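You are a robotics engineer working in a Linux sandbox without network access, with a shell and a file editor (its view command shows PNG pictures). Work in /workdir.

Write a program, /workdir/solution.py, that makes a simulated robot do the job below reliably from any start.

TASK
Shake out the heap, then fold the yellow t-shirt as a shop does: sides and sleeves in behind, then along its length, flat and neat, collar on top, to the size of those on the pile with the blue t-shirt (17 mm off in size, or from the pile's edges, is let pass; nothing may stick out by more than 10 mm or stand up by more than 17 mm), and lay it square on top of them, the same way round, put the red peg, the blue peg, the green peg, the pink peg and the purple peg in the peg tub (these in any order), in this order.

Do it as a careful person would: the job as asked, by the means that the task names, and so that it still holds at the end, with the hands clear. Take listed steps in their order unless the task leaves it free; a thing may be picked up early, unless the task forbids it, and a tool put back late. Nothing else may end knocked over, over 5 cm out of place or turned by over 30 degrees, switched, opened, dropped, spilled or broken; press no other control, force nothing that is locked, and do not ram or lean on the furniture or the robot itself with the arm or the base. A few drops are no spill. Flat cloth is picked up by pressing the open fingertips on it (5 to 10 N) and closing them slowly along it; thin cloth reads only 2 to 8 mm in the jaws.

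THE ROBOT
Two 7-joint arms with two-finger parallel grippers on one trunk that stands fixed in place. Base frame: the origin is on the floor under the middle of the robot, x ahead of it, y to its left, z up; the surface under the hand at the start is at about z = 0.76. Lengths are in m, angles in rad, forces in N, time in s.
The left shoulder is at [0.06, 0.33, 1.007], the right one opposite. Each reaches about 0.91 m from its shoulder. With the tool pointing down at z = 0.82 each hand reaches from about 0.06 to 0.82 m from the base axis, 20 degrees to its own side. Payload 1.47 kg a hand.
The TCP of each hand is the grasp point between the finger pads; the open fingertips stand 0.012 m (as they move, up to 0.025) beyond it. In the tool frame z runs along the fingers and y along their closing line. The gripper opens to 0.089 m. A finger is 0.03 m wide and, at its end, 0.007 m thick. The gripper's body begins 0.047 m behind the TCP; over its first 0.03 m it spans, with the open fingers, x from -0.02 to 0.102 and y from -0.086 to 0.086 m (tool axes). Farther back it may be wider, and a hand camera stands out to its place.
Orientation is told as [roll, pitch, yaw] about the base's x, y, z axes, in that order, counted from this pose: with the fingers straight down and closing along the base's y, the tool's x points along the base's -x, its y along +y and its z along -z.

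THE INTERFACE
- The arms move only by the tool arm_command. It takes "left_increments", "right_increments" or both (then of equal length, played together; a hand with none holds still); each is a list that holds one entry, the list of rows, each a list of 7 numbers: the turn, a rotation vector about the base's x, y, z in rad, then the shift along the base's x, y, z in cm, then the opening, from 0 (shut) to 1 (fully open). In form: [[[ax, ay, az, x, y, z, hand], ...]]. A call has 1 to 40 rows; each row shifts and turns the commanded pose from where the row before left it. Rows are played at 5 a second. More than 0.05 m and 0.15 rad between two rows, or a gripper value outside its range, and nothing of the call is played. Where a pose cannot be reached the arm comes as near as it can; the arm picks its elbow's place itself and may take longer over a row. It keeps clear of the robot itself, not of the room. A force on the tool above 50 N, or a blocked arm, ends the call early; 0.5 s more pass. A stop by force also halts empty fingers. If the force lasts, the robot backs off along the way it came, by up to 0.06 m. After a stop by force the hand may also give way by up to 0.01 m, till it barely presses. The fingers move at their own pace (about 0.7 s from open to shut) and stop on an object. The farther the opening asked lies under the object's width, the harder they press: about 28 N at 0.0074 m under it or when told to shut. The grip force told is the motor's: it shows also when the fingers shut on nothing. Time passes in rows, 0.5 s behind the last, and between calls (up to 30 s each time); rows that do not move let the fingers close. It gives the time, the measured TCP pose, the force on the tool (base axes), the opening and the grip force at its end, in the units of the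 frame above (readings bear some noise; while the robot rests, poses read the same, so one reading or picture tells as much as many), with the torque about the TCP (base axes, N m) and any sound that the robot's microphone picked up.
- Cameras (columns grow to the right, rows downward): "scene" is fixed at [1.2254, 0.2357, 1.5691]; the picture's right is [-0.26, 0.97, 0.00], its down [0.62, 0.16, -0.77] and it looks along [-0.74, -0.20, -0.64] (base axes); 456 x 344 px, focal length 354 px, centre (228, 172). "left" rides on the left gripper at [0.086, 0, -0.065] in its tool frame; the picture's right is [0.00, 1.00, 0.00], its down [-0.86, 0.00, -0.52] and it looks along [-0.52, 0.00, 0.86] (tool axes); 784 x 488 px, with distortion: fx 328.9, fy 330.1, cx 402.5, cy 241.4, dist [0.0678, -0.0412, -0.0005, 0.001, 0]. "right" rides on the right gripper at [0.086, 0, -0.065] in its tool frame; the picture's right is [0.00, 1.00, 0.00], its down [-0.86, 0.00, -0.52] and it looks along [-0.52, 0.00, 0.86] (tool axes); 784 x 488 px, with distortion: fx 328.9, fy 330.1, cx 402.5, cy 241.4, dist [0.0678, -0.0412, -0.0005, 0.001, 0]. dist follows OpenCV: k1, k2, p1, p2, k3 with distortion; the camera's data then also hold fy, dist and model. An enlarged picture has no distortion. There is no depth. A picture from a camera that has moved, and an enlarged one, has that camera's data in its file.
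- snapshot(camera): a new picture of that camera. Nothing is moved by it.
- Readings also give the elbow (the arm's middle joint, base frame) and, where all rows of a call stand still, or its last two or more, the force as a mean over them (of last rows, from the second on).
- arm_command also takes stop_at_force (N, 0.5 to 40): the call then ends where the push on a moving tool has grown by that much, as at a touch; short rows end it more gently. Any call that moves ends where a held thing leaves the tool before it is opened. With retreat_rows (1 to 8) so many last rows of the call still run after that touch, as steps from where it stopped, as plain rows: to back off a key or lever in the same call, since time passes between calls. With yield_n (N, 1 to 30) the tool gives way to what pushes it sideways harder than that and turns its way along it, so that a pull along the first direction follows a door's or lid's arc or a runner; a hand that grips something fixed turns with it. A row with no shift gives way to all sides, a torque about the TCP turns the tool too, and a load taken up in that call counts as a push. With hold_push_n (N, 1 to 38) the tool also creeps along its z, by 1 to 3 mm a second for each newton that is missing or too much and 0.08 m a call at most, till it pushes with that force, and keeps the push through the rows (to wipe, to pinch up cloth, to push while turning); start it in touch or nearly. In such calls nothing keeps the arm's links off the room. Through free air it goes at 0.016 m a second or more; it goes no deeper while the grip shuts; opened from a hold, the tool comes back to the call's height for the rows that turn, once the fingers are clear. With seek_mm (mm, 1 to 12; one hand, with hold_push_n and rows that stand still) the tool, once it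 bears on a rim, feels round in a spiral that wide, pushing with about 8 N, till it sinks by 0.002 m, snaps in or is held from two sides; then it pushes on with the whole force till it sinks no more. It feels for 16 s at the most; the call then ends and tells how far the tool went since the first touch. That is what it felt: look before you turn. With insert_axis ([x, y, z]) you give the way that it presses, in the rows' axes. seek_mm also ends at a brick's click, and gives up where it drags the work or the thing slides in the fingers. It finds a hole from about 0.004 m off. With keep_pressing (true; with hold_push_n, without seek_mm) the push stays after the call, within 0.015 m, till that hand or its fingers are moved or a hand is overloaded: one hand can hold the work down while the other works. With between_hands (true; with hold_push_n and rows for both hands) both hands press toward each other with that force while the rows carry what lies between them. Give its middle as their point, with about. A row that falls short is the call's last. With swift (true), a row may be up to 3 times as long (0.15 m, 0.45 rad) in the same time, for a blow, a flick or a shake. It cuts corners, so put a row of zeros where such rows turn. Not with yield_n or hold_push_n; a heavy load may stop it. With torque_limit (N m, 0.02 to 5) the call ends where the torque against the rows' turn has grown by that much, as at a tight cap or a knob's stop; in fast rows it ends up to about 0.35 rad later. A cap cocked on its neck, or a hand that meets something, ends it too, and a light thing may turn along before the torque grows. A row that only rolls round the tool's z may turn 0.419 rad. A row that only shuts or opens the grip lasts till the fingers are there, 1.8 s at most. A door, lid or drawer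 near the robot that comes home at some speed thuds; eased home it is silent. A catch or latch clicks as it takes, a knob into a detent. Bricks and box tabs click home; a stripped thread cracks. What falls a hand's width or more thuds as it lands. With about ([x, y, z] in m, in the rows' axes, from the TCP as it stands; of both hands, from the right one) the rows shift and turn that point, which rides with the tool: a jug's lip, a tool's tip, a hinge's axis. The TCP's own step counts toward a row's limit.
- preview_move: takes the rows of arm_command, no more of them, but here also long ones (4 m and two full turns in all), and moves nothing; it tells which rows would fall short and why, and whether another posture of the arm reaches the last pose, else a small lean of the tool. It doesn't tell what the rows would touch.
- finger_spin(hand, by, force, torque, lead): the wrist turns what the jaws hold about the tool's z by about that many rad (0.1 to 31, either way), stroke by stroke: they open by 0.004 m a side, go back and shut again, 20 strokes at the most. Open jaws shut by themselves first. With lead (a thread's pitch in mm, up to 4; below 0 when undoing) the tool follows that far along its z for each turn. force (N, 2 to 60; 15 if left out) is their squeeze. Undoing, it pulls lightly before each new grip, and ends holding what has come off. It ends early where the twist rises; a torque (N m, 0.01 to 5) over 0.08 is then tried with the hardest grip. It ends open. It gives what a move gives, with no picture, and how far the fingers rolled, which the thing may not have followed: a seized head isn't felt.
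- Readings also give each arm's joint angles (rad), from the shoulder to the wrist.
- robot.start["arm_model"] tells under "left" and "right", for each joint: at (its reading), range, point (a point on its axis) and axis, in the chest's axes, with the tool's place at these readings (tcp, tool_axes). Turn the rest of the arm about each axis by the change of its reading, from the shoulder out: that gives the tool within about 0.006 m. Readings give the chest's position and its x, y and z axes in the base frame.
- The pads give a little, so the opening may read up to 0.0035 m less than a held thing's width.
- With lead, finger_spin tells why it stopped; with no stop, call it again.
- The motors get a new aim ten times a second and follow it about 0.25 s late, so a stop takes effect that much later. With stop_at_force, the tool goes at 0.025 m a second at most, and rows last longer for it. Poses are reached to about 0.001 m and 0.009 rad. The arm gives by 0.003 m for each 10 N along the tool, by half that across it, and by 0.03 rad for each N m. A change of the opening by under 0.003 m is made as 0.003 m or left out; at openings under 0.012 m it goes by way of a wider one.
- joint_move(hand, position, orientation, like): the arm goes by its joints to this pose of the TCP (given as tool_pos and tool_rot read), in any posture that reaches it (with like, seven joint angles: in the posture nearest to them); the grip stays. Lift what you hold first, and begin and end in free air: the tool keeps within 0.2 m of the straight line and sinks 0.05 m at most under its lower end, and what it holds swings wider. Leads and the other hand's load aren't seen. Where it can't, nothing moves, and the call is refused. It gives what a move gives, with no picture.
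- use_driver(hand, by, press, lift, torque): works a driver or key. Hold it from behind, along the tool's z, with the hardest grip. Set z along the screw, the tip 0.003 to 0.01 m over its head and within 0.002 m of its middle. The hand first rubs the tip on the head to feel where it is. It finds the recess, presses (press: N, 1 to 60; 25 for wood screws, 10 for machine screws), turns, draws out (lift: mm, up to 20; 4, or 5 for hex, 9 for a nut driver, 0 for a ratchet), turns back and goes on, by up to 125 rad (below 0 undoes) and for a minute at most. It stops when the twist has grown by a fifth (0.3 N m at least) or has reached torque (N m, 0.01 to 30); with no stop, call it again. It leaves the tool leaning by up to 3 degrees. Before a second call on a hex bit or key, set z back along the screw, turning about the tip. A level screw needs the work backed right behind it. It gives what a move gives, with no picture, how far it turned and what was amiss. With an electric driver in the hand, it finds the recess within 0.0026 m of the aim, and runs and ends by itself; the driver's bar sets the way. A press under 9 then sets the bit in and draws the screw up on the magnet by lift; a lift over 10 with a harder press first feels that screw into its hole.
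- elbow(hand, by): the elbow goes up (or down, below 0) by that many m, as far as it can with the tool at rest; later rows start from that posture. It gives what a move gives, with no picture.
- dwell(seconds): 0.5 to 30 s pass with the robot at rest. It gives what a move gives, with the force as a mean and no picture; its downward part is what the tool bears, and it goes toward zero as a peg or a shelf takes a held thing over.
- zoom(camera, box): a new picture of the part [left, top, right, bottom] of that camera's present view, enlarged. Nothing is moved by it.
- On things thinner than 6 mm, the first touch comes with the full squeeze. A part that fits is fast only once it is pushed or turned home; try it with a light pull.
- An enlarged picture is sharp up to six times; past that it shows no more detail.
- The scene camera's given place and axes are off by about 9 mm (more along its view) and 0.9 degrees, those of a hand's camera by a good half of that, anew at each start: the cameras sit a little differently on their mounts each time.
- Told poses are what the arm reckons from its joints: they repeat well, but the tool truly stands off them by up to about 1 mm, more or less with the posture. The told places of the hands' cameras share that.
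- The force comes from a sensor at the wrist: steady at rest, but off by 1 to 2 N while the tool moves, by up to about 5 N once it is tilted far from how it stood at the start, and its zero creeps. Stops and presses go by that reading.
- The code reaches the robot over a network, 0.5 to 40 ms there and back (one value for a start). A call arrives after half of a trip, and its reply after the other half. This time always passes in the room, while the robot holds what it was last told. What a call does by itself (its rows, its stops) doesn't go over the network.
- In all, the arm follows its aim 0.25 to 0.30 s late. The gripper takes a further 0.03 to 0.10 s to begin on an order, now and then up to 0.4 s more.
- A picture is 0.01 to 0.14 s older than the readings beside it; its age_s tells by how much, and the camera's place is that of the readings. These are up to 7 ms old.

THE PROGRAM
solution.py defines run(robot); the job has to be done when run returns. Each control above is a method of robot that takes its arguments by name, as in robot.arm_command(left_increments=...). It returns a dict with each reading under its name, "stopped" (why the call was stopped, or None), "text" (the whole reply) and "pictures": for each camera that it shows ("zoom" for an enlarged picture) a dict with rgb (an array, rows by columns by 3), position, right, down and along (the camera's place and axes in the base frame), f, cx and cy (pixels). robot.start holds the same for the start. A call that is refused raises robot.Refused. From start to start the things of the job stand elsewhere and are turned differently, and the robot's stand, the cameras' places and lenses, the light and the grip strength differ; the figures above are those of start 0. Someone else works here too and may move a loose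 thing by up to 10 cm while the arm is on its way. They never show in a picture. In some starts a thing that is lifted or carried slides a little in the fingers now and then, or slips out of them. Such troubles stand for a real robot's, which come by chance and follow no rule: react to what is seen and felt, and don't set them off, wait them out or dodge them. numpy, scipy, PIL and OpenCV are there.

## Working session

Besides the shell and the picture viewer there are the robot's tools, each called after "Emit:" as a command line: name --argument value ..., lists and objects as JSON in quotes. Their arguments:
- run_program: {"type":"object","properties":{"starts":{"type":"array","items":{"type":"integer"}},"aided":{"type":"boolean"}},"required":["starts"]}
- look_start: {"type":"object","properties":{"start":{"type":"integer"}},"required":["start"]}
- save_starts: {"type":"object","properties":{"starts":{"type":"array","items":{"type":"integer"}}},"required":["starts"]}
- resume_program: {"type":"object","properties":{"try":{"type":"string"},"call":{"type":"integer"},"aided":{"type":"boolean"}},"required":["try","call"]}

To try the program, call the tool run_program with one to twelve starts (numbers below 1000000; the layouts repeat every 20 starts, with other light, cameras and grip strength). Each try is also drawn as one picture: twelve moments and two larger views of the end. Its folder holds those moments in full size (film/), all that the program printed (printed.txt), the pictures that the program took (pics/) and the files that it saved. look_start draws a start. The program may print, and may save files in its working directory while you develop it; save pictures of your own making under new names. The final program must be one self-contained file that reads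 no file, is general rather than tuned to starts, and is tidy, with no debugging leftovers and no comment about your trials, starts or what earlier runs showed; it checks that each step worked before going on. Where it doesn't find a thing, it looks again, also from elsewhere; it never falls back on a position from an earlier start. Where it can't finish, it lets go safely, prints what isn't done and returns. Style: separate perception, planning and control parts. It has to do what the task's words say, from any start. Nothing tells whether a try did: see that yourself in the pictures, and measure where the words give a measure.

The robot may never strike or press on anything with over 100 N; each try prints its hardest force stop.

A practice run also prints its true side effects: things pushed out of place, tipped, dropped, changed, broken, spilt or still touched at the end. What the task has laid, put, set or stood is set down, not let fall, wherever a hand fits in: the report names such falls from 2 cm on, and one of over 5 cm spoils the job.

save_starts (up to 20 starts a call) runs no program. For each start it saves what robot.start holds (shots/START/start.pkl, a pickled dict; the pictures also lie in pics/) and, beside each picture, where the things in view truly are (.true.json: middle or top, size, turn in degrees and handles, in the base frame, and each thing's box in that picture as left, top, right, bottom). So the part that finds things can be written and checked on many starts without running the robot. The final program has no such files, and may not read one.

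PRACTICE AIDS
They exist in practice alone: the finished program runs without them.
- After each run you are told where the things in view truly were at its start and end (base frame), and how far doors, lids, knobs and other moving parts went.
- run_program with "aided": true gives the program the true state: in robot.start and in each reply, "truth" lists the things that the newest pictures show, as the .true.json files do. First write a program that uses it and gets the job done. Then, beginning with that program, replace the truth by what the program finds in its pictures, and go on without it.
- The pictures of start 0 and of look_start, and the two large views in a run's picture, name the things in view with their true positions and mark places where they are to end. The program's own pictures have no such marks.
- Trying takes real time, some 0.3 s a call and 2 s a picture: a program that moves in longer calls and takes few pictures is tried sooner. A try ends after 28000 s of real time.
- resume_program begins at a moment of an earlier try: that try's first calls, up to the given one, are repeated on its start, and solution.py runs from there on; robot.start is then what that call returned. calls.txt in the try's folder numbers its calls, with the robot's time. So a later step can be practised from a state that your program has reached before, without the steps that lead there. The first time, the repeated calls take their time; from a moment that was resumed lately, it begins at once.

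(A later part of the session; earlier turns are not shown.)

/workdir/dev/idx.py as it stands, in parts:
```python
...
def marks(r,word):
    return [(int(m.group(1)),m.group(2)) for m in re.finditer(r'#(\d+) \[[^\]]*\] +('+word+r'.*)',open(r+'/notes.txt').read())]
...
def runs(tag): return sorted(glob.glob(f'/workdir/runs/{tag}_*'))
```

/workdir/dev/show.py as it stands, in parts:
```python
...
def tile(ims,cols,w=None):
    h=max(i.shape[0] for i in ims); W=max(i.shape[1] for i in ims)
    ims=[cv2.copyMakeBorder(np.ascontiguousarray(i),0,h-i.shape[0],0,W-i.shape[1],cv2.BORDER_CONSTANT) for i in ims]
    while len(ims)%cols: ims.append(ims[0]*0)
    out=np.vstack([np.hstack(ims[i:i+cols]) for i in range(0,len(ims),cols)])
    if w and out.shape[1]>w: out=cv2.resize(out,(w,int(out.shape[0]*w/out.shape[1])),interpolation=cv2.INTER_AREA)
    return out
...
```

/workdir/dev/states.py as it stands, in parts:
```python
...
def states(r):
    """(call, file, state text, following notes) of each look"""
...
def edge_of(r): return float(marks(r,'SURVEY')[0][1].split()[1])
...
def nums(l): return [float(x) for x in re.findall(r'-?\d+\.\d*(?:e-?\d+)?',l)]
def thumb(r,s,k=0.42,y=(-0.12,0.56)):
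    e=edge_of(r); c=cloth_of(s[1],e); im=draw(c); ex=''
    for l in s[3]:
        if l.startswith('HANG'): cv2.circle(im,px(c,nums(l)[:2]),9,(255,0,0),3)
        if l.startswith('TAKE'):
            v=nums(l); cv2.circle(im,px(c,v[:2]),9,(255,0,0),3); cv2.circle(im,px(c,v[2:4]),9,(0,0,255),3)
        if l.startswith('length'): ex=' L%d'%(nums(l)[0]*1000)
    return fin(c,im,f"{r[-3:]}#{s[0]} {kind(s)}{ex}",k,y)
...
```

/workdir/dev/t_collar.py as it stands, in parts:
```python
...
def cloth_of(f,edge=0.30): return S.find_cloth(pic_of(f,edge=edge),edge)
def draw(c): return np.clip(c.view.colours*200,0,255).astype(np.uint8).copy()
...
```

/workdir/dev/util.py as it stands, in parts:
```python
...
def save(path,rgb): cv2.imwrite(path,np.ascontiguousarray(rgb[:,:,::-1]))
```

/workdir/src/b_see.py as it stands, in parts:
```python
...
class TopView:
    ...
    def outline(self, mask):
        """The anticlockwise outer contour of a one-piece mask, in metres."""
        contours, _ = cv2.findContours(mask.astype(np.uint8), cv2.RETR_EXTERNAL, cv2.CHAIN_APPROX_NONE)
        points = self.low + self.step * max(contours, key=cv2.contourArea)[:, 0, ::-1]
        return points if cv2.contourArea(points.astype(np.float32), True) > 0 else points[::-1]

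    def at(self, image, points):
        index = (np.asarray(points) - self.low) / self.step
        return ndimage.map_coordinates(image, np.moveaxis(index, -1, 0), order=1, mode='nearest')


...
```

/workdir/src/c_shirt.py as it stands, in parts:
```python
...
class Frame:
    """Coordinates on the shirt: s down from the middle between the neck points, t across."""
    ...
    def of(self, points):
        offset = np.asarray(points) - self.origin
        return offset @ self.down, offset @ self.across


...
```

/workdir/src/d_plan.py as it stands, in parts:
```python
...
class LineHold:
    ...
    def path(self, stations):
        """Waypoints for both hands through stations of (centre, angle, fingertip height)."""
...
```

View /tmp/a.png

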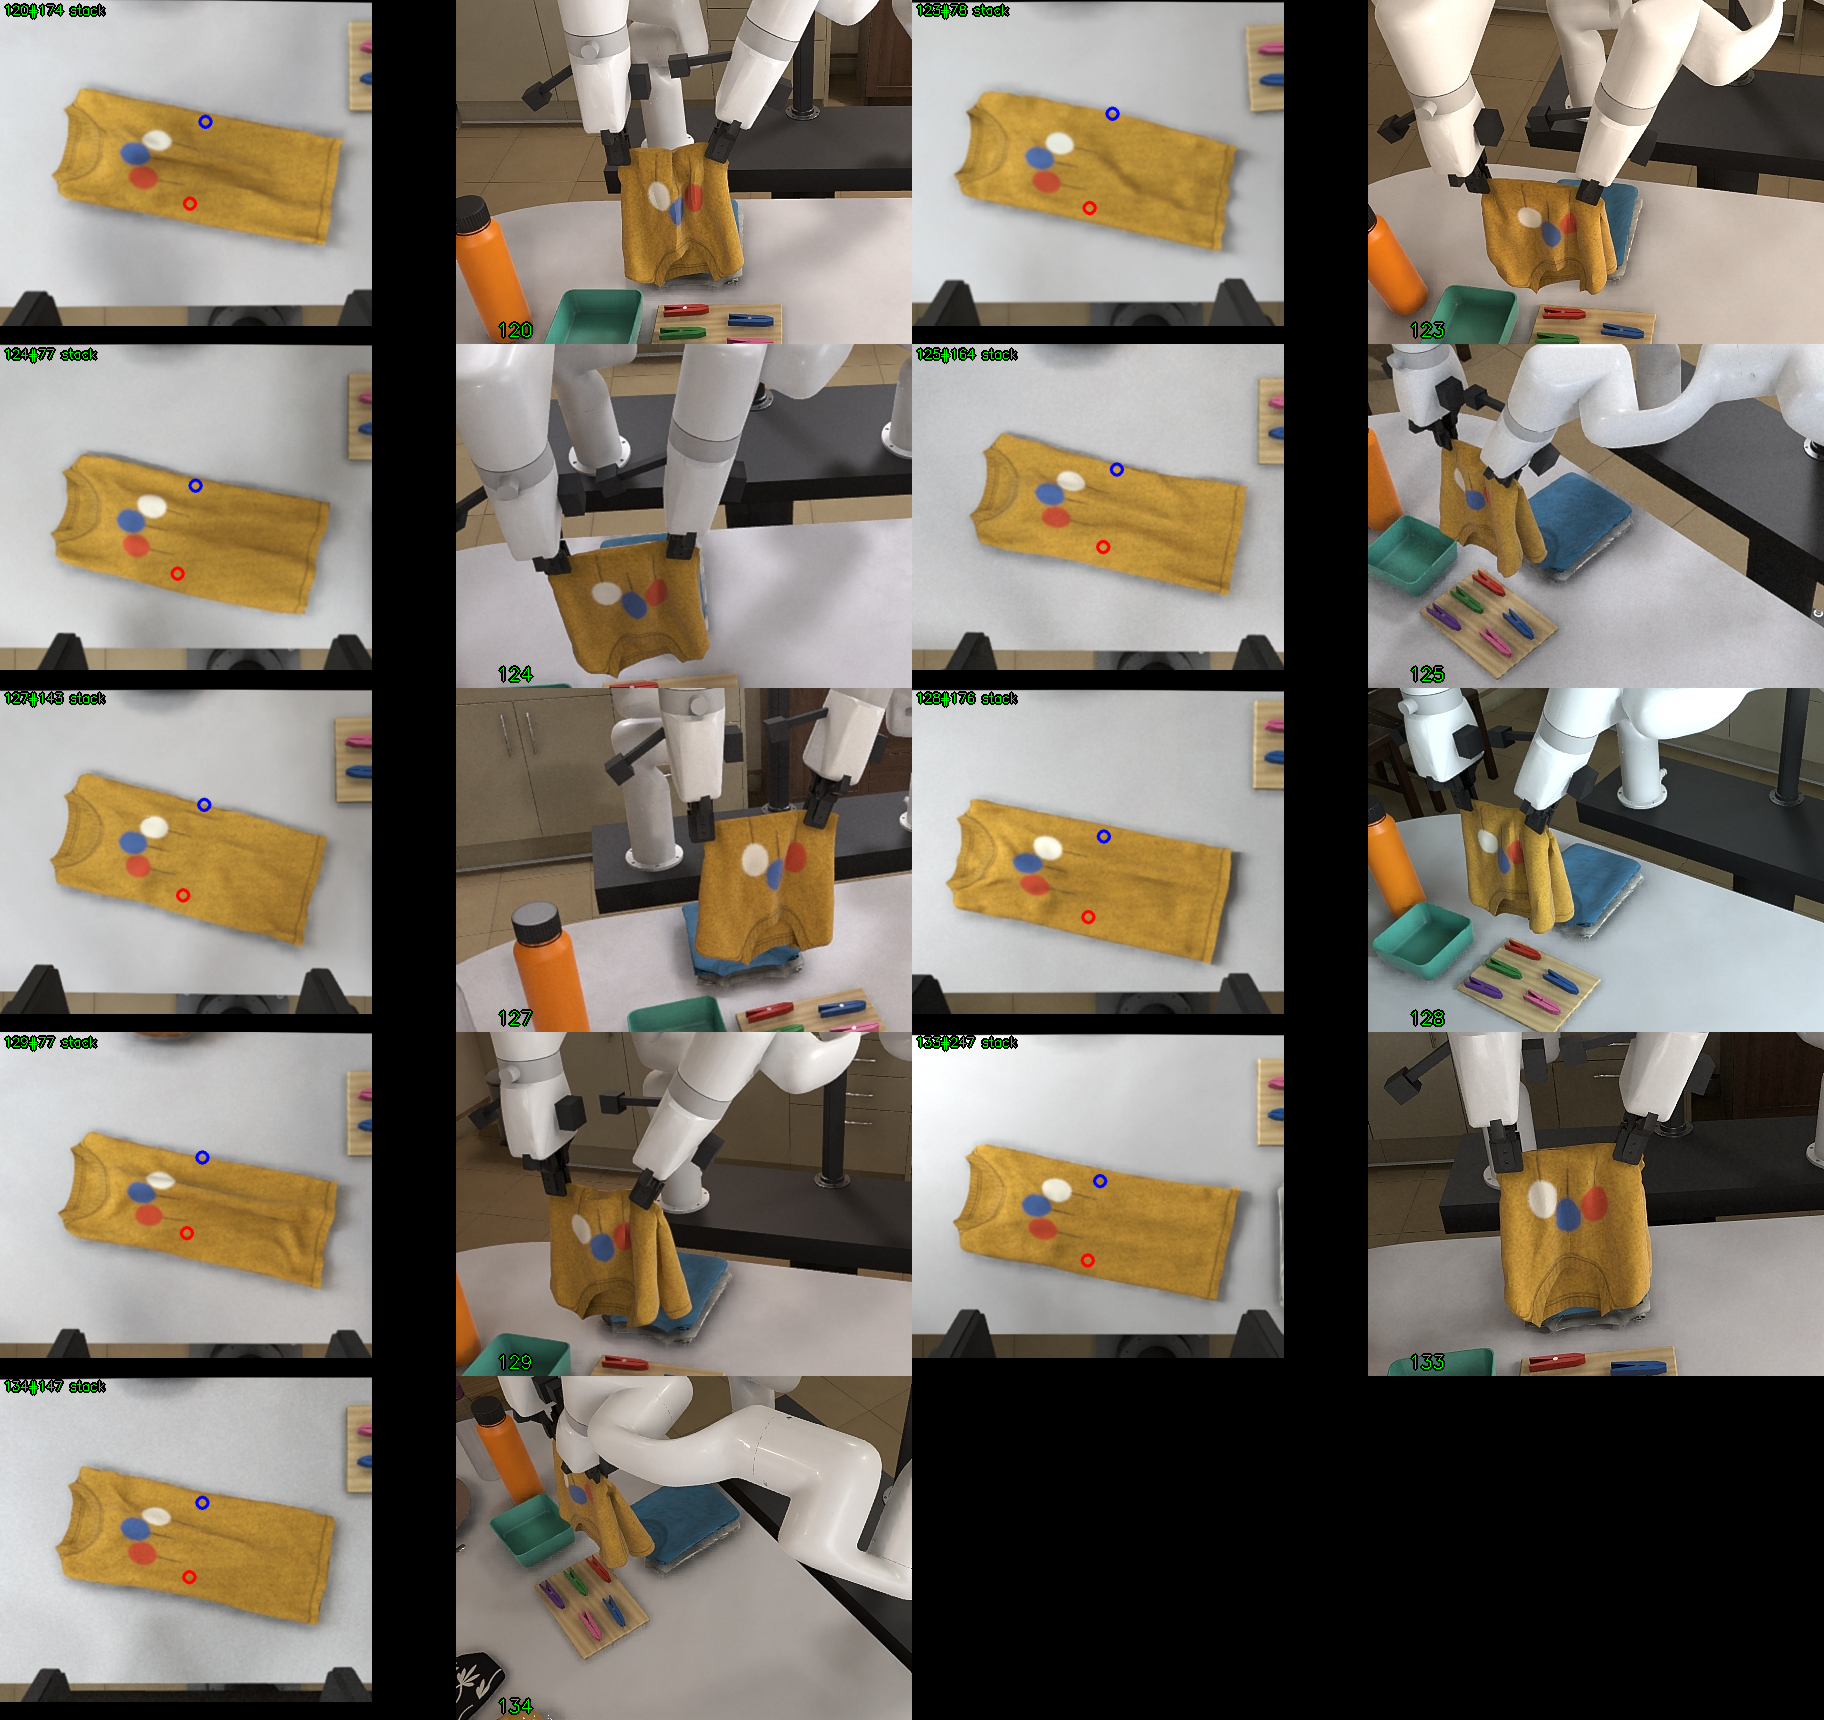

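```bash
cd /workdir; cat > /tmp/v.py <<'E'
import sys; sys.path.insert(0,'/workdir')
from dev.states import *
np.set_printoptions(linewidth=200,suppress=True)
for r in runs('017'):
    T={}
    for l in open(r+'/truth.jsonl'):
        d=json.loads(l); T[d['n']]=d
    def Y(n):
        for k in sorted(T,reverse=True):
            if k<=n:
                for th in T[k]['truth']:
                    if th['name'].startswith('yellow'): return th
    for n,t in marks(r,'MISFIT')[:1]:
        ss=[s for s in states(r) if s[0]<n]
        for lbl,m in (('half ',ss[-2][0]),('strip',ss[-1][0]),('pile ',n)):
            y=Y(m); oc=np.array(y['own_corners']); c=np.array(y['corners']); nk=np.array(y['neck'])
            down=(np.array(y['centre'])-nk)[:2] if lbl!='half ' else (c[:,:2].mean(0)-nk[:2])
            if lbl!='half ':
                o=np.argsort((c[:,:2]-nk[:2])@down); down=c[o[2:],:2].mean(0)-c[o[:2],:2].mean(0); org=c[o[:2],:2].mean(0)
                fr=S.Frame(org,down); fr=S.Frame(fr.at(fr.of(nk[:2])[0],0),down)
                f=lambda p: ' '.join('(%4d,%4d,%2d)'%(*(np.array(fr.of(q[:2]))*1000),(q[2]-(0.76 if lbl=='strip' else 0.802))*1000) for q in p)
                print(r[-3:],lbl,'cor',f(c[o]),'own',f(oc),'neck',f([nk]),'top',y['top_z'])
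E
python3 /tmp/v.py
```

```text
120 strip cor (   6, -80,12) (  12,  80,17) ( 422,  81,24) ( 427, -81, 2) own ( 426, -29, 9) ( 425,  33, 2) (  89, -23,14) (  96, -32,15) neck (   0,  -3, 2) top 0.793
120 pile  cor (  13,-105,10) (  20, 105,10) ( 204, -75,20) ( 198,  75,28) own (   9, -64, 3) (  16,  87, 5) (  59,  16,16) (  63,   0,10) neck (   0,  -7, 1) top 0.849
123 strip cor (  11, -81,16) (  15,  81,18) ( 421,  84,13) ( 432, -84,14) own ( 434, -42, 7) ( 418,  39, 1) (  91, -42, 1) ( 116,   8,11) neck (   0,  -2, 2) top 0.788
123 pile  cor (  14,-101, 1) (  28, 101,23) ( 198, -90,13) ( 212,  90,24) own (   0, -56, 1) (  32,  83, 9) (  57,  36, 7) (  70,  23,12) neck (   0,  -4, 1) top 0.842
124 strip cor (   4, -84,14) (  13,  84, 5) ( 417,  93, 7) ( 416, -93, 5) own ( 411, -28, 2) ( 420,  47, 2) (  90, -17, 6) (  92,  33, 7) neck (   0,   2, 2) top 0.788
124 pile  cor (   3, 104,-3) (  13,-104, 5) ( 202, -91,18) ( 199,  91,10) own (   4, -63, 3) (   0,  98, 6) (  54,   0,19) (  77,  18, 8) neck (   0,   0, 3) top 0.837
125 strip cor (  10,  89, 8) (  15, -89, 9) ( 415,  88,14) ( 418, -88,15) own ( 422, -31, 2) ( 415,  29, 1) (  80, -66, 1) (  85,   9, 4) neck (   0,   3, 2) top 0.788
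125 pile  cor (   0,  97,14) (  10, -97,23) ( 195,  81,22) ( 194, -81,12) own (   2, -55, 6) (  17,  64,11) (  35, -25,12) (  53,  15,13) neck (   0,   2, 3) top 0.838
127 strip cor (   9, -90, 8) (   9,  90,11) ( 414, -91,19) ( 415,  91,10) own ( 418, -37, 2) ( 411,  28, 4) (  80, -48, 1) (  95,  16, 5) neck (   0,  -2, 2) top 0.79
127 pile  cor (   2,-101,-25) (   3, 101,18) ( 200, -91,14) ( 188,  91,15) own (  -6, -79, 9) (  -6,  51, 3) (  48,   2,15) (  73,  12,21) neck (   0, -18, 7) top 0.84
128 strip cor (   6,  82,16) (  12, -82,13) ( 421,  91,14) ( 421, -91,14) own ( 421, -32, 2) ( 422,  34, 1) (  81,   0,10) ( 110,  26, 6) neck (   0,   0, 2) top 0.792
128 pile  cor (  10, 110,15) (  16,-110, 5) ( 202,  86,19) ( 201, -86,11) own (   2, -73, 4) (   9,  65, 6) (  42, -15,19) (  69,   3,17) neck (   0,   3, 1) top 0.834
129 strip cor (  10, -82,14) (  11,  82, 5) ( 422,  88,13) ( 429, -88,11) own ( 431, -37, 2) ( 425,  27, 1) (  93, -72, 2) (  92,   2, 5) neck (   0,  -5, 2) top 0.791
129 pile  cor (  10,-110,-17) (  21, 110,11) ( 199,  77,17) ( 208, -77,25) own (   0, -97, 6) (   0,  73,10) (  46,  -8, 5) (  50,  20,11) neck (   0,  -4, 3) top 0.837
133 strip cor (   2,  81,11) (   8, -81, 5) ( 421,  91,13) ( 422, -91, 2) own ( 419, -22, 3) ( 421,  44, 2) (  87,   0, 5) (  81,  57, 1) neck (   0,  13, 2) top 0.787
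133 pile  cor (   8,  97,37) (   8, -97,-1) ( 198,  81,21) ( 197, -81,13) own (   1, -52, 1) (  12,  89,10) (  51, -14,16) (  61,  24, 5) neck (   0,  23, 7) top 0.844
134 strip cor (   8,  87,15) (  10, -87, 2) ( 416,  87, 2) ( 420, -87,13) own ( 421, -12, 2) ( 414,  36, 1) ( 102, -31, 1) (  81,  24, 5) neck (   0,   5, 2) top 0.792
134 pile  cor (  12, 104,27) (   8,-104, 7) ( 204,  83,17) ( 191, -83,20) own ( -11, -48, 0) (  17,  94,10) (  80,   2,18) (  39,  18,16) neck (   0,  13, 1) top 0.841
```

```bash
cd /workdir; which gcc cc g++ clang; cat > /tmp/v.py <<'E'
import sys; sys.path.insert(0,'/workdir')
from dev.states import *
rows=[]
for r in runs('017'):
    ss=states(r)
    for s,t in zip(ss,ss[1:]):
        L=[l for l in s[3] if l.startswith('length')]
        if L:
            v=nums(L[0]); a0=nums(s[2])[0]; a1=nums(t[2])[0]; rows.append((a1,a0,*v,r[-3:],t[0],r,t))
        for l in s[3]:
            if l.startswith('TAKE stack'): print(r[-3:],l)
rows.sort()
ims=[]
for w in rows:
    im=thumb(w[7],[w[8][0],w[8][1],'',[]],0.27,(-0.1,0.5))[10:,:].copy()
    cv2.putText(im,f"{w[5]}#{w[6]} a{w[1]*1e3:.0f}",(2,im.shape[0]-18),0,0.38,(0,0,200),1)
    cv2.putText(im,f"L{w[2]*1e3:.0f} {w[3]*1e3:.1f} {w[4]*1e3:.1f}",(2,im.shape[0]-5),0,0.42,(200,0,0),1); ims.append(im)
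print(len(ims)); save('/tmp/a.png',tile(ims,12,1950))
E
rm -f /tmp/a.png; python3 /tmp/v.py
```

```text
120 TAKE stack [0.4664 0.1923] [0.5976 0.1666] span 0.1336 gaps 0.0067 0.0043
123 TAKE stack [0.4587 0.2116] [0.6112 0.1754] span 0.1567 gaps 0.0073 0.0056
124 TAKE stack [0.4237 0.2116] [0.5657 0.1832] span 0.1448 gaps 0.0071 0.0071
129 TAKE stack [0.4719 0.197 ] [0.5945 0.1725] span 0.125 gaps 0.0068 0.0072
133 TAKE stack [0.4282 0.2154] [0.5565 0.1946] span 0.13 gaps 0.0051 0.0068
134 TAKE stack [0.3723 0.1933] [0.4924 0.1723] span 0.122 gaps 0.0072 0.0068
98which: no gcc in (/usr/local/sbin:/usr/local/bin:/usr/sbin:/usr/bin:/sbin:/bin)
which: no cc in (/usr/local/sbin:/usr/local/bin:/usr/sbin:/usr/bin:/sbin:/bin)
which: no g++ in (/usr/local/sbin:/usr/local/bin:/usr/sbin:/usr/bin:/sbin:/bin)
which: no clang in (/usr/local/sbin:/usr/local/bin:/usr/sbin:/usr/bin:/sbin:/bin)
```

View /tmp/a.png

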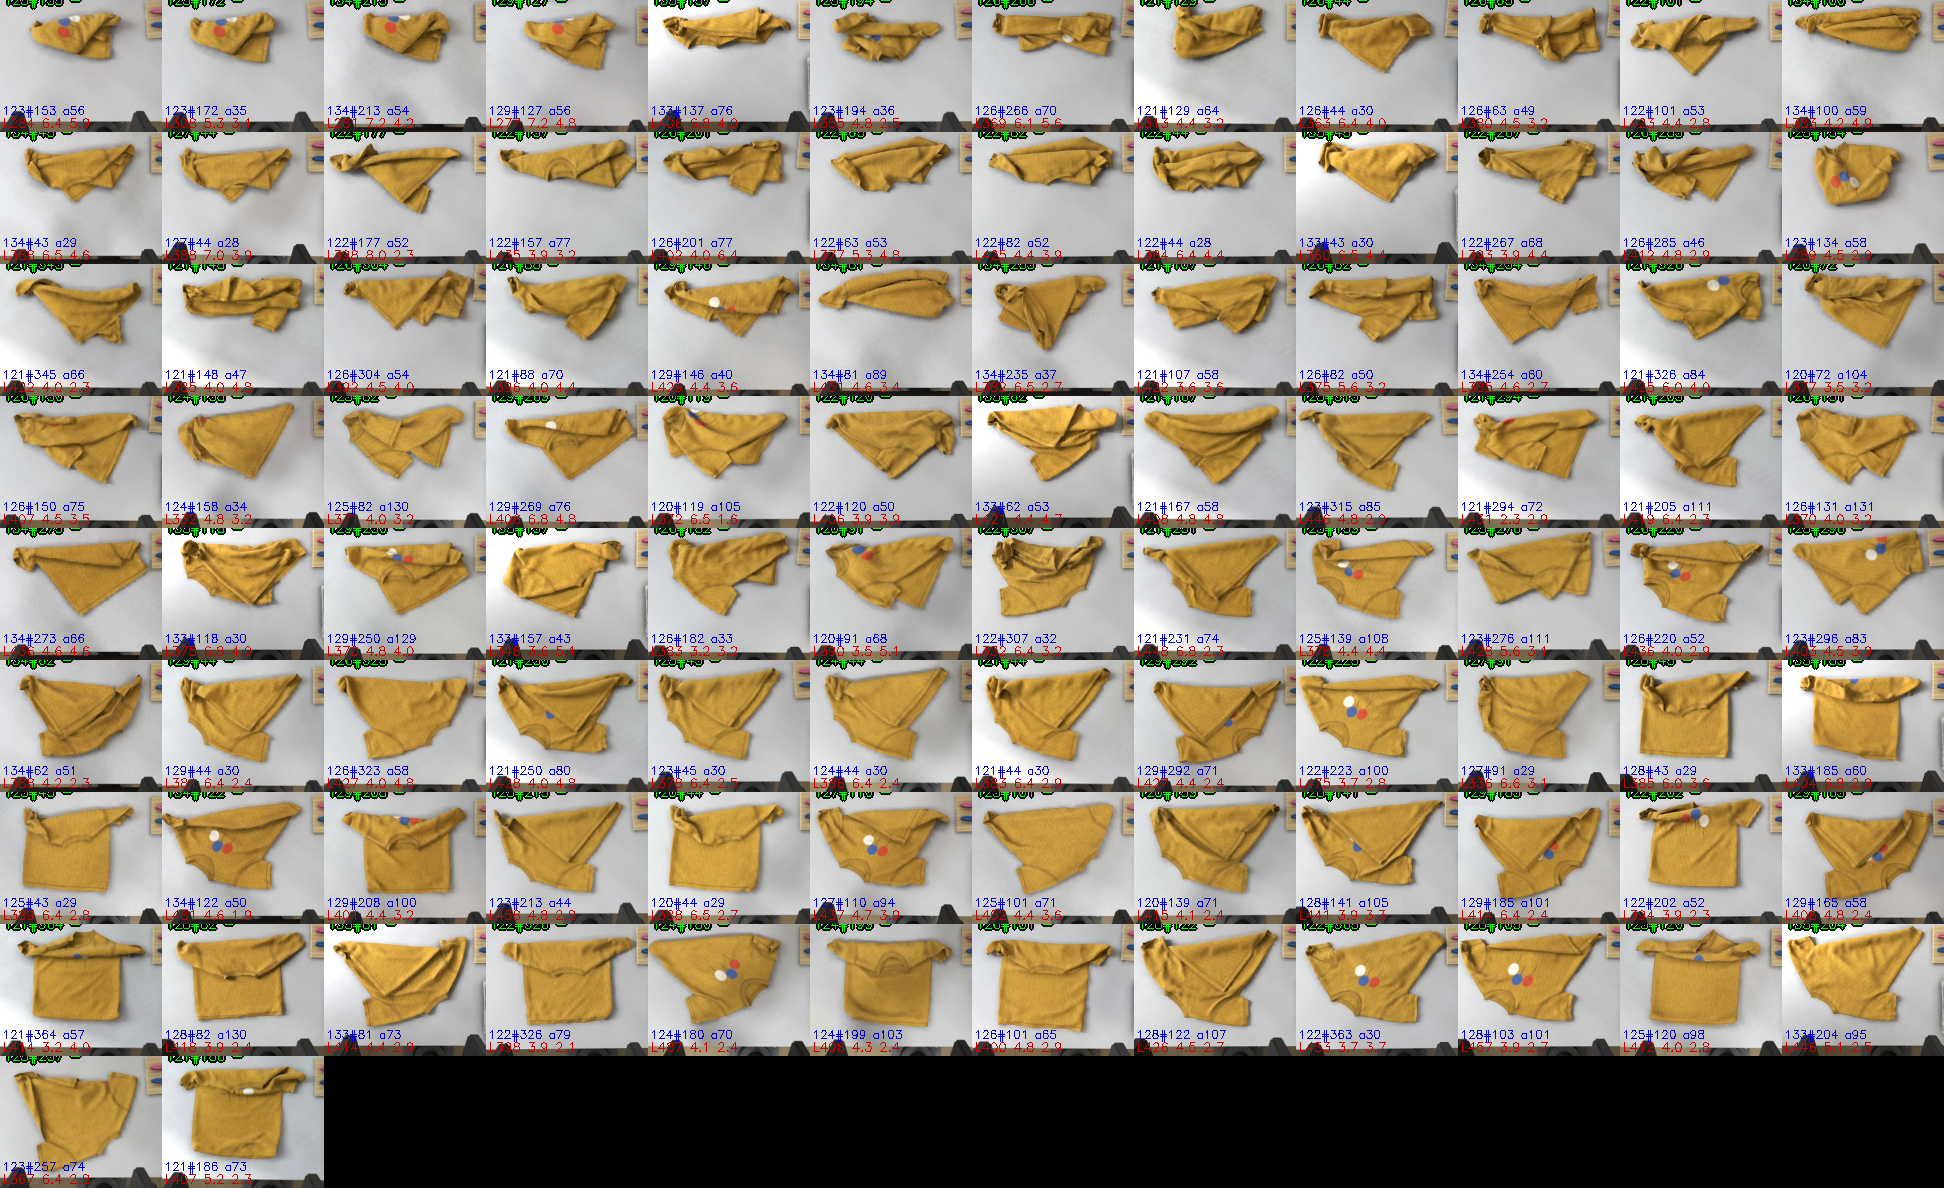

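```bash
cd /workdir; cat > /tmp/v.py <<'E'
import sys; sys.path.insert(0,'/workdir')
from dev.states import *
ims=[]
for n,ks in ((121,(62,69,268,275)),(122,(241,248)),(123,(55,63,231,238)),(126,(240,247,333,341)),(128,(153,161)),(129,(54,62,220,231)),(133,(214,222)),(134,(273,282))):
    r=f'/workdir/runs/017_start{n}'
    for s in states(r):
        if s[0] in ks:
            ims.append(thumb(r,s,0.52,(-0.1,0.52))); 
            for l in s[3]:
                if 'half' in l: print(n,s[0],l)
save('/tmp/a.png',tile(ims,6,1950))
E
rm -f /tmp/a.png; python3 /tmp/v.py; grep -h " half" runs/017*/notes.txt | sed 's/np.float64//g'
```

```text
121 62 half True 0.002 length 0.4348 folds [0.0824 0.0697] waver 0.0041
121 268 half True 0.0013 length 0.4319 folds [0.1044 0.094 ] waver 0.0021
122 241 half True 0.0014 length 0.4248 folds [0.0831 0.0873] waver 0.0055
123 63 half True 0.0005 length 0.4297 folds [0.0823 0.0682] waver 0.0044
123 231 half True 0.001 length 0.4259 folds [0.0869 0.0838] waver 0.0033
126 240 half True 0.0012 length 0.4202 folds [0.087  0.0811] waver 0.0035
128 161 half True 0.001 length 0.4303 folds [0.1046 0.0964] waver 0.0107
129 62 half True 0.0009 length 0.4227 folds [0.0769 0.0567] waver 0.0072
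133 222 half False 0.001 length 0.4297 folds [0.0924 0.0849] waver 0.0027
#167 [406s r2819]    half True 0.0012 length 0.4342 folds [0.0917 0.0968] waver 0.0035
#62 [136s r847]    half True 0.002 length 0.4348 folds [0.0824 0.0697] waver 0.0041
#268 [673s r4048]    half True 0.0013 length 0.4319 folds [0.1044 0.094 ] waver 0.0021
#241 [564s r3796]    half True 0.0014 length 0.4248 folds [0.0831 0.0873] waver 0.0055
#63 [134s r816]    half True 0.0005 length 0.4297 folds [0.0823 0.0682] waver 0.0044
#71 [156s r967]    half True 0.0015 length 0.4355 folds [0.097  0.0831] waver 0.0044
#231 [568s r3717]    half True 0.001 length 0.4259 folds [0.0869 0.0838] waver 0.0033
#62 [135s r887]    half True 0.0013 length 0.4287 folds [0.0851 0.0701] waver 0.002
#157 [389s r2729]    half True 0.0016 length 0.433 folds [0.081  0.0906] waver 0.0053
#240 [572s r3692]    half True 0.0012 length 0.4202 folds [0.087  0.0811] waver 0.0035
#128 [294s r2098]    half True 0.0016 length 0.4266 folds [0.0922 0.0829] waver 0.0017
#161 [398s r2705]    half True 0.001 length 0.4303 folds [0.1046 0.0964] waver 0.0107
#169 [421s r2831]    half True 0.0007 length 0.4341 folds [0.0859 0.0899] waver 0.0021
#62 [132s r863]    half True 0.0009 length 0.4227 folds [0.0769 0.0567] waver 0.0072
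#70 [155s r1021]    half True 0.0011 length 0.4297 folds [0.0909 0.0827] waver 0.0026
#222 [564s r3779]    half False 0.001 length 0.4297 folds [0.0924 0.0849] waver 0.0027
#240 [620s r4022]    half True 0.0009 length 0.4347 folds [0.0934 0.0873] waver 0.0027
#140 [344s r2449]    half True 0.0008 length 0.4318 folds [0.0842 0.0928] waver 0.0033
```

View /tmp/a.png

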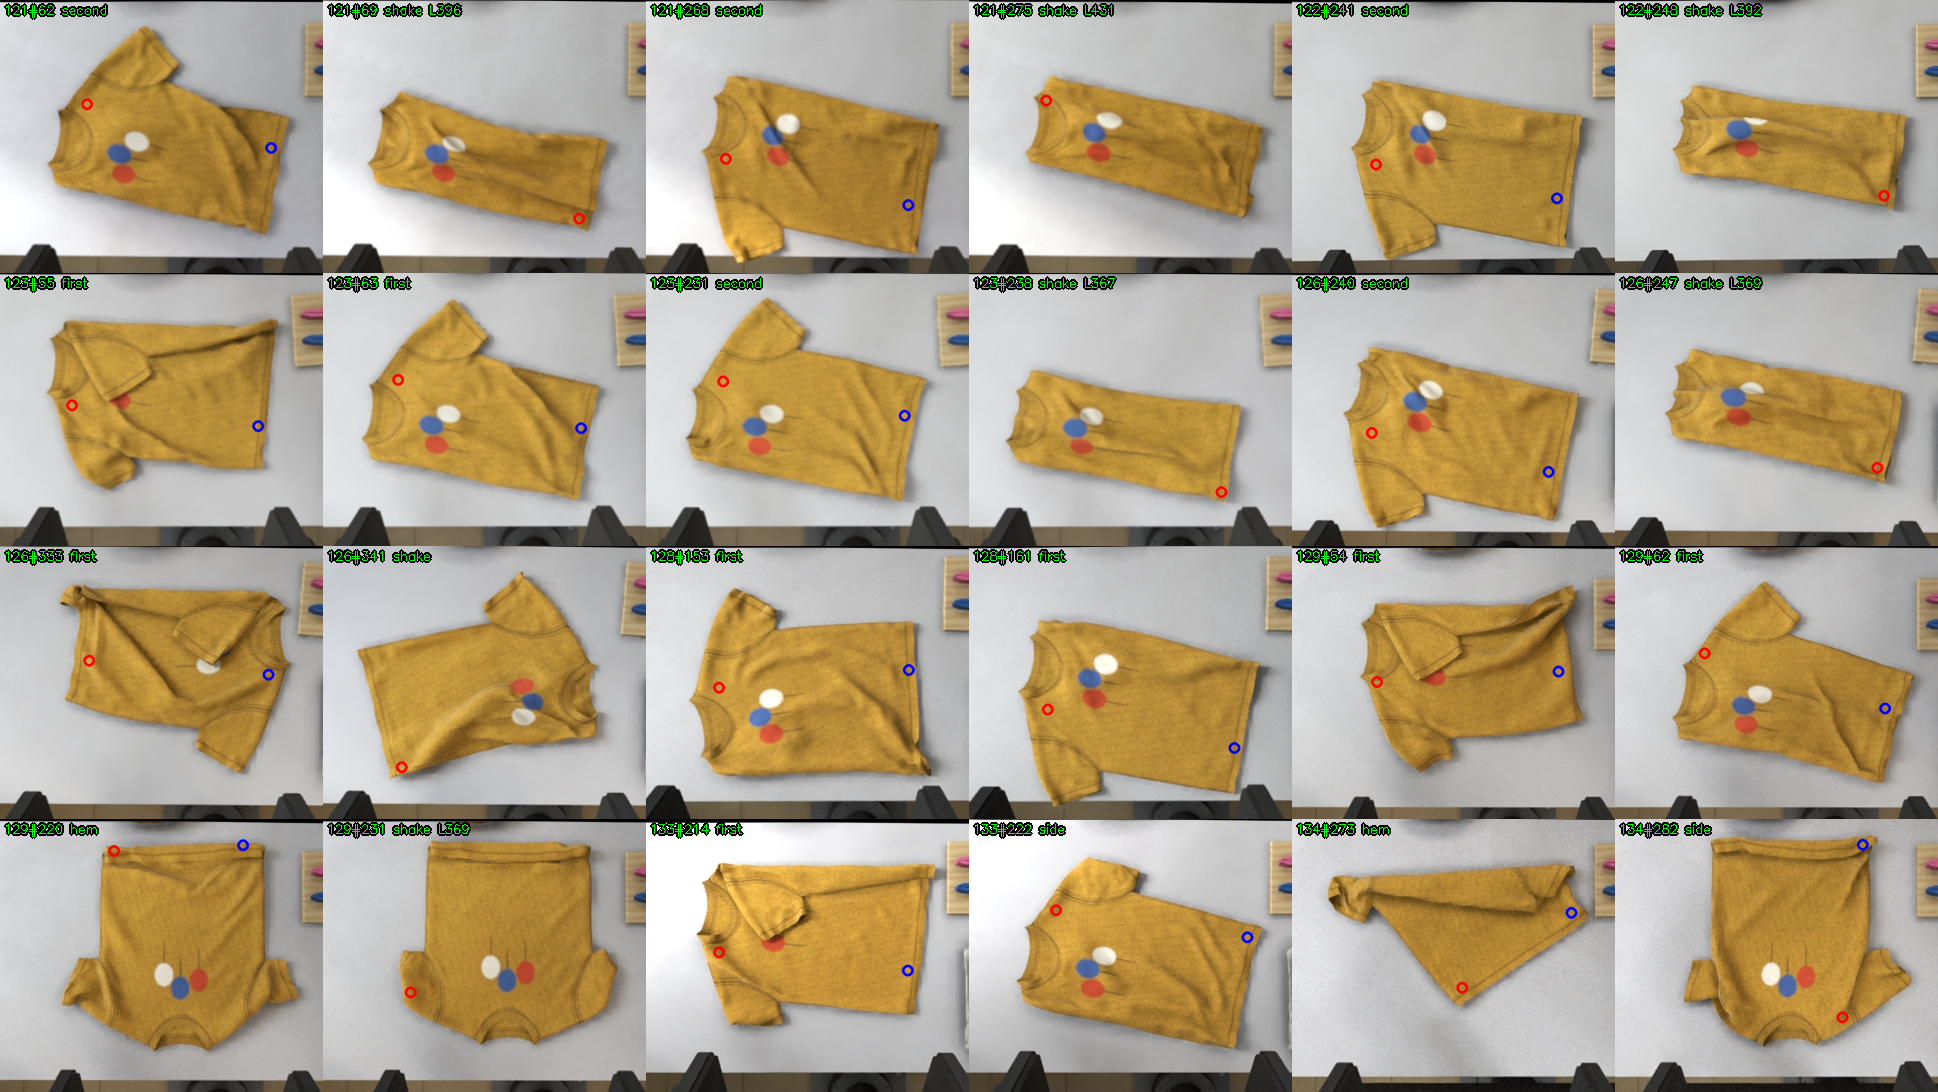

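```bash
cd /workdir; cat > /tmp/v.py <<'E'
import sys; sys.path.insert(0,'/workdir')
from dev.states import *
ims=[]
for n,ks in ((122,(241,248)),(126,(240,247)),(123,(231,238)),(127,(128,135))):
    r=f'/workdir/runs/017_start{n}'
    T={}
    for l in open(r+'/truth.jsonl'):
        d=json.loads(l); T[d['n']]=d
    prev=None
    for s in states(r):
        if s[0] in ks:
            e=edge_of(r); c=cloth_of(s[1],e); im=draw(c)
            y=[t for t in T[max(k for k in T if k<=s[0])]['truth'] if t['name'].startswith('yellow')][0]
            for p in y['own_corners']: cv2.circle(im,px(c,p[:2]),4,(0,255,255),2)
            if prev is not None:
                for p in prev.outline[::4]: cv2.circle(im,px(c,p),1,(255,0,0),-1)
            for l in s[3]:
                if l.startswith('TAKE second'):
                    v=nums(l); tk=v
            cv2.circle(im,px(c,tk[:2]),5,(255,0,255),1); cv2.circle(im,px(c,tk[2:4]),5,(255,0,255),1)
            prev=c
            if s[0]==ks[1]: ims.append(fin(c,im,f'{n} top {y["top_z"]}',1.6,(-0.08,0.48))[170:,:])
save('/tmp/a.png',tile(ims,2,1950))
E
rm -f /tmp/a.png; python3 /tmp/v.py; awk '/#241 /,/#248 /' runs/017_start122/notes.txt | cut -c1-230
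```

```text
#241 [564s r3795]    T left {'centre': [0.494, 0.2, 0.765], 'corners': [[0.326, -0.002, 0.773], [0.573, -0.035, 0.764], [0.64, 0.361, 0.768], [0.311, 0.344, 0.767]], 'top_z': 0.783, 'own_corners': [[0.326, -0.002, 0.773], [0.518, 
#241 [564s r3796] STATE 1 area 0.1061 neck 0.0011 0.0524 up True [(-1, np.True_, 0.0014)]
#241 [564s r3796]    half True 0.0014 length 0.4248 folds [0.0831 0.0873] waver 0.0055
#242 [568s r3800]    . arm l [464 361 791] g39.6 F[-0.4, 0.0, -0.1] q[-0.2  0.1  0.1  2.5 -0.   0.5  1.3] r [399  11 790] g39.6 F[0.1, -0.3, 0.5] q[ 1.4  0.4 -0.6  2.2  0.3  0.7 -0.9]
#243 [572s r3818]    . arm l [482 358 787] g4.4 F[-1.5, 0.5, 5.6] q[-0.2  0.2  0.1  2.4 -0.   0.5  1.3] r [417  10 787] g4.4 F[-1.2, -1.0, 6.0] q[ 1.3  0.4 -0.6  2.1  0.4  0.7 -0.9]
#243 [572s r3818] TAKE second fold [0.4817 0.3579] [0.4169 0.0099] span 0.354 gaps 0.0044 0.0044
#244 [574s r3831]    . arm l [614 331 927] g3.9 F[-0.1, -0.5, -0.5] q[-0.1  0.3  0.1  1.8 -0.   1.1  1.4] r [549 -18 926] g3.9 F[0.3, -0.4, 0.2] q[ 1.1  0.5 -0.7  1.6  0.3  1.1 -1. ]
#245 [578s r3847]    . arm l [482 358 793] g3.7 F[0.3, 0.0, 0.9] q[-0.2  0.2  0.1  2.4 -0.   0.6  1.3] r [417  10 794] g4.4 F[0.3, 0.1, 1.8] q[ 1.3  0.4 -0.6  2.1  0.4  0.7 -0.9]
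#246 [579s r3856]    . arm l [469 361 852] g29.7 F[0.3, 0.0, -0.6] q[-0.2 -0.   0.1  2.4  0.   0.7  1.3] r [405  13 854] g29.9 F[0.2, -0.4, 0.4] q[ 1.4  0.2 -0.6  2.1  0.2  0.8 -0.8]
#247 [584s r3859]    . arm l [ 404  183 1161] g88.8 F[-0.7, -0.1, 0.1] q[ 0.2 -0.7  0.2  2.3 -0.1  1.1  0.5] r [ 404 -220 1160] g88.8 F[0.1, -0.2, 0.8] q[ 1.  -0.8 -0.3  2.3 -0.6  1.3  0.8]
#248 [584s r3860]    T left {'centre': [0.521, 0.197, 0.769], 'corners': [[0.395, -0.006, 0.772], [0.573, -0.038, 0.771], [0.629, 0.368, 0.768], [0.469, 0.385, 0.768]], 'top_z': 0.795, 'own_corners': [[0.453, -0.025, 0.762], [0.51
```

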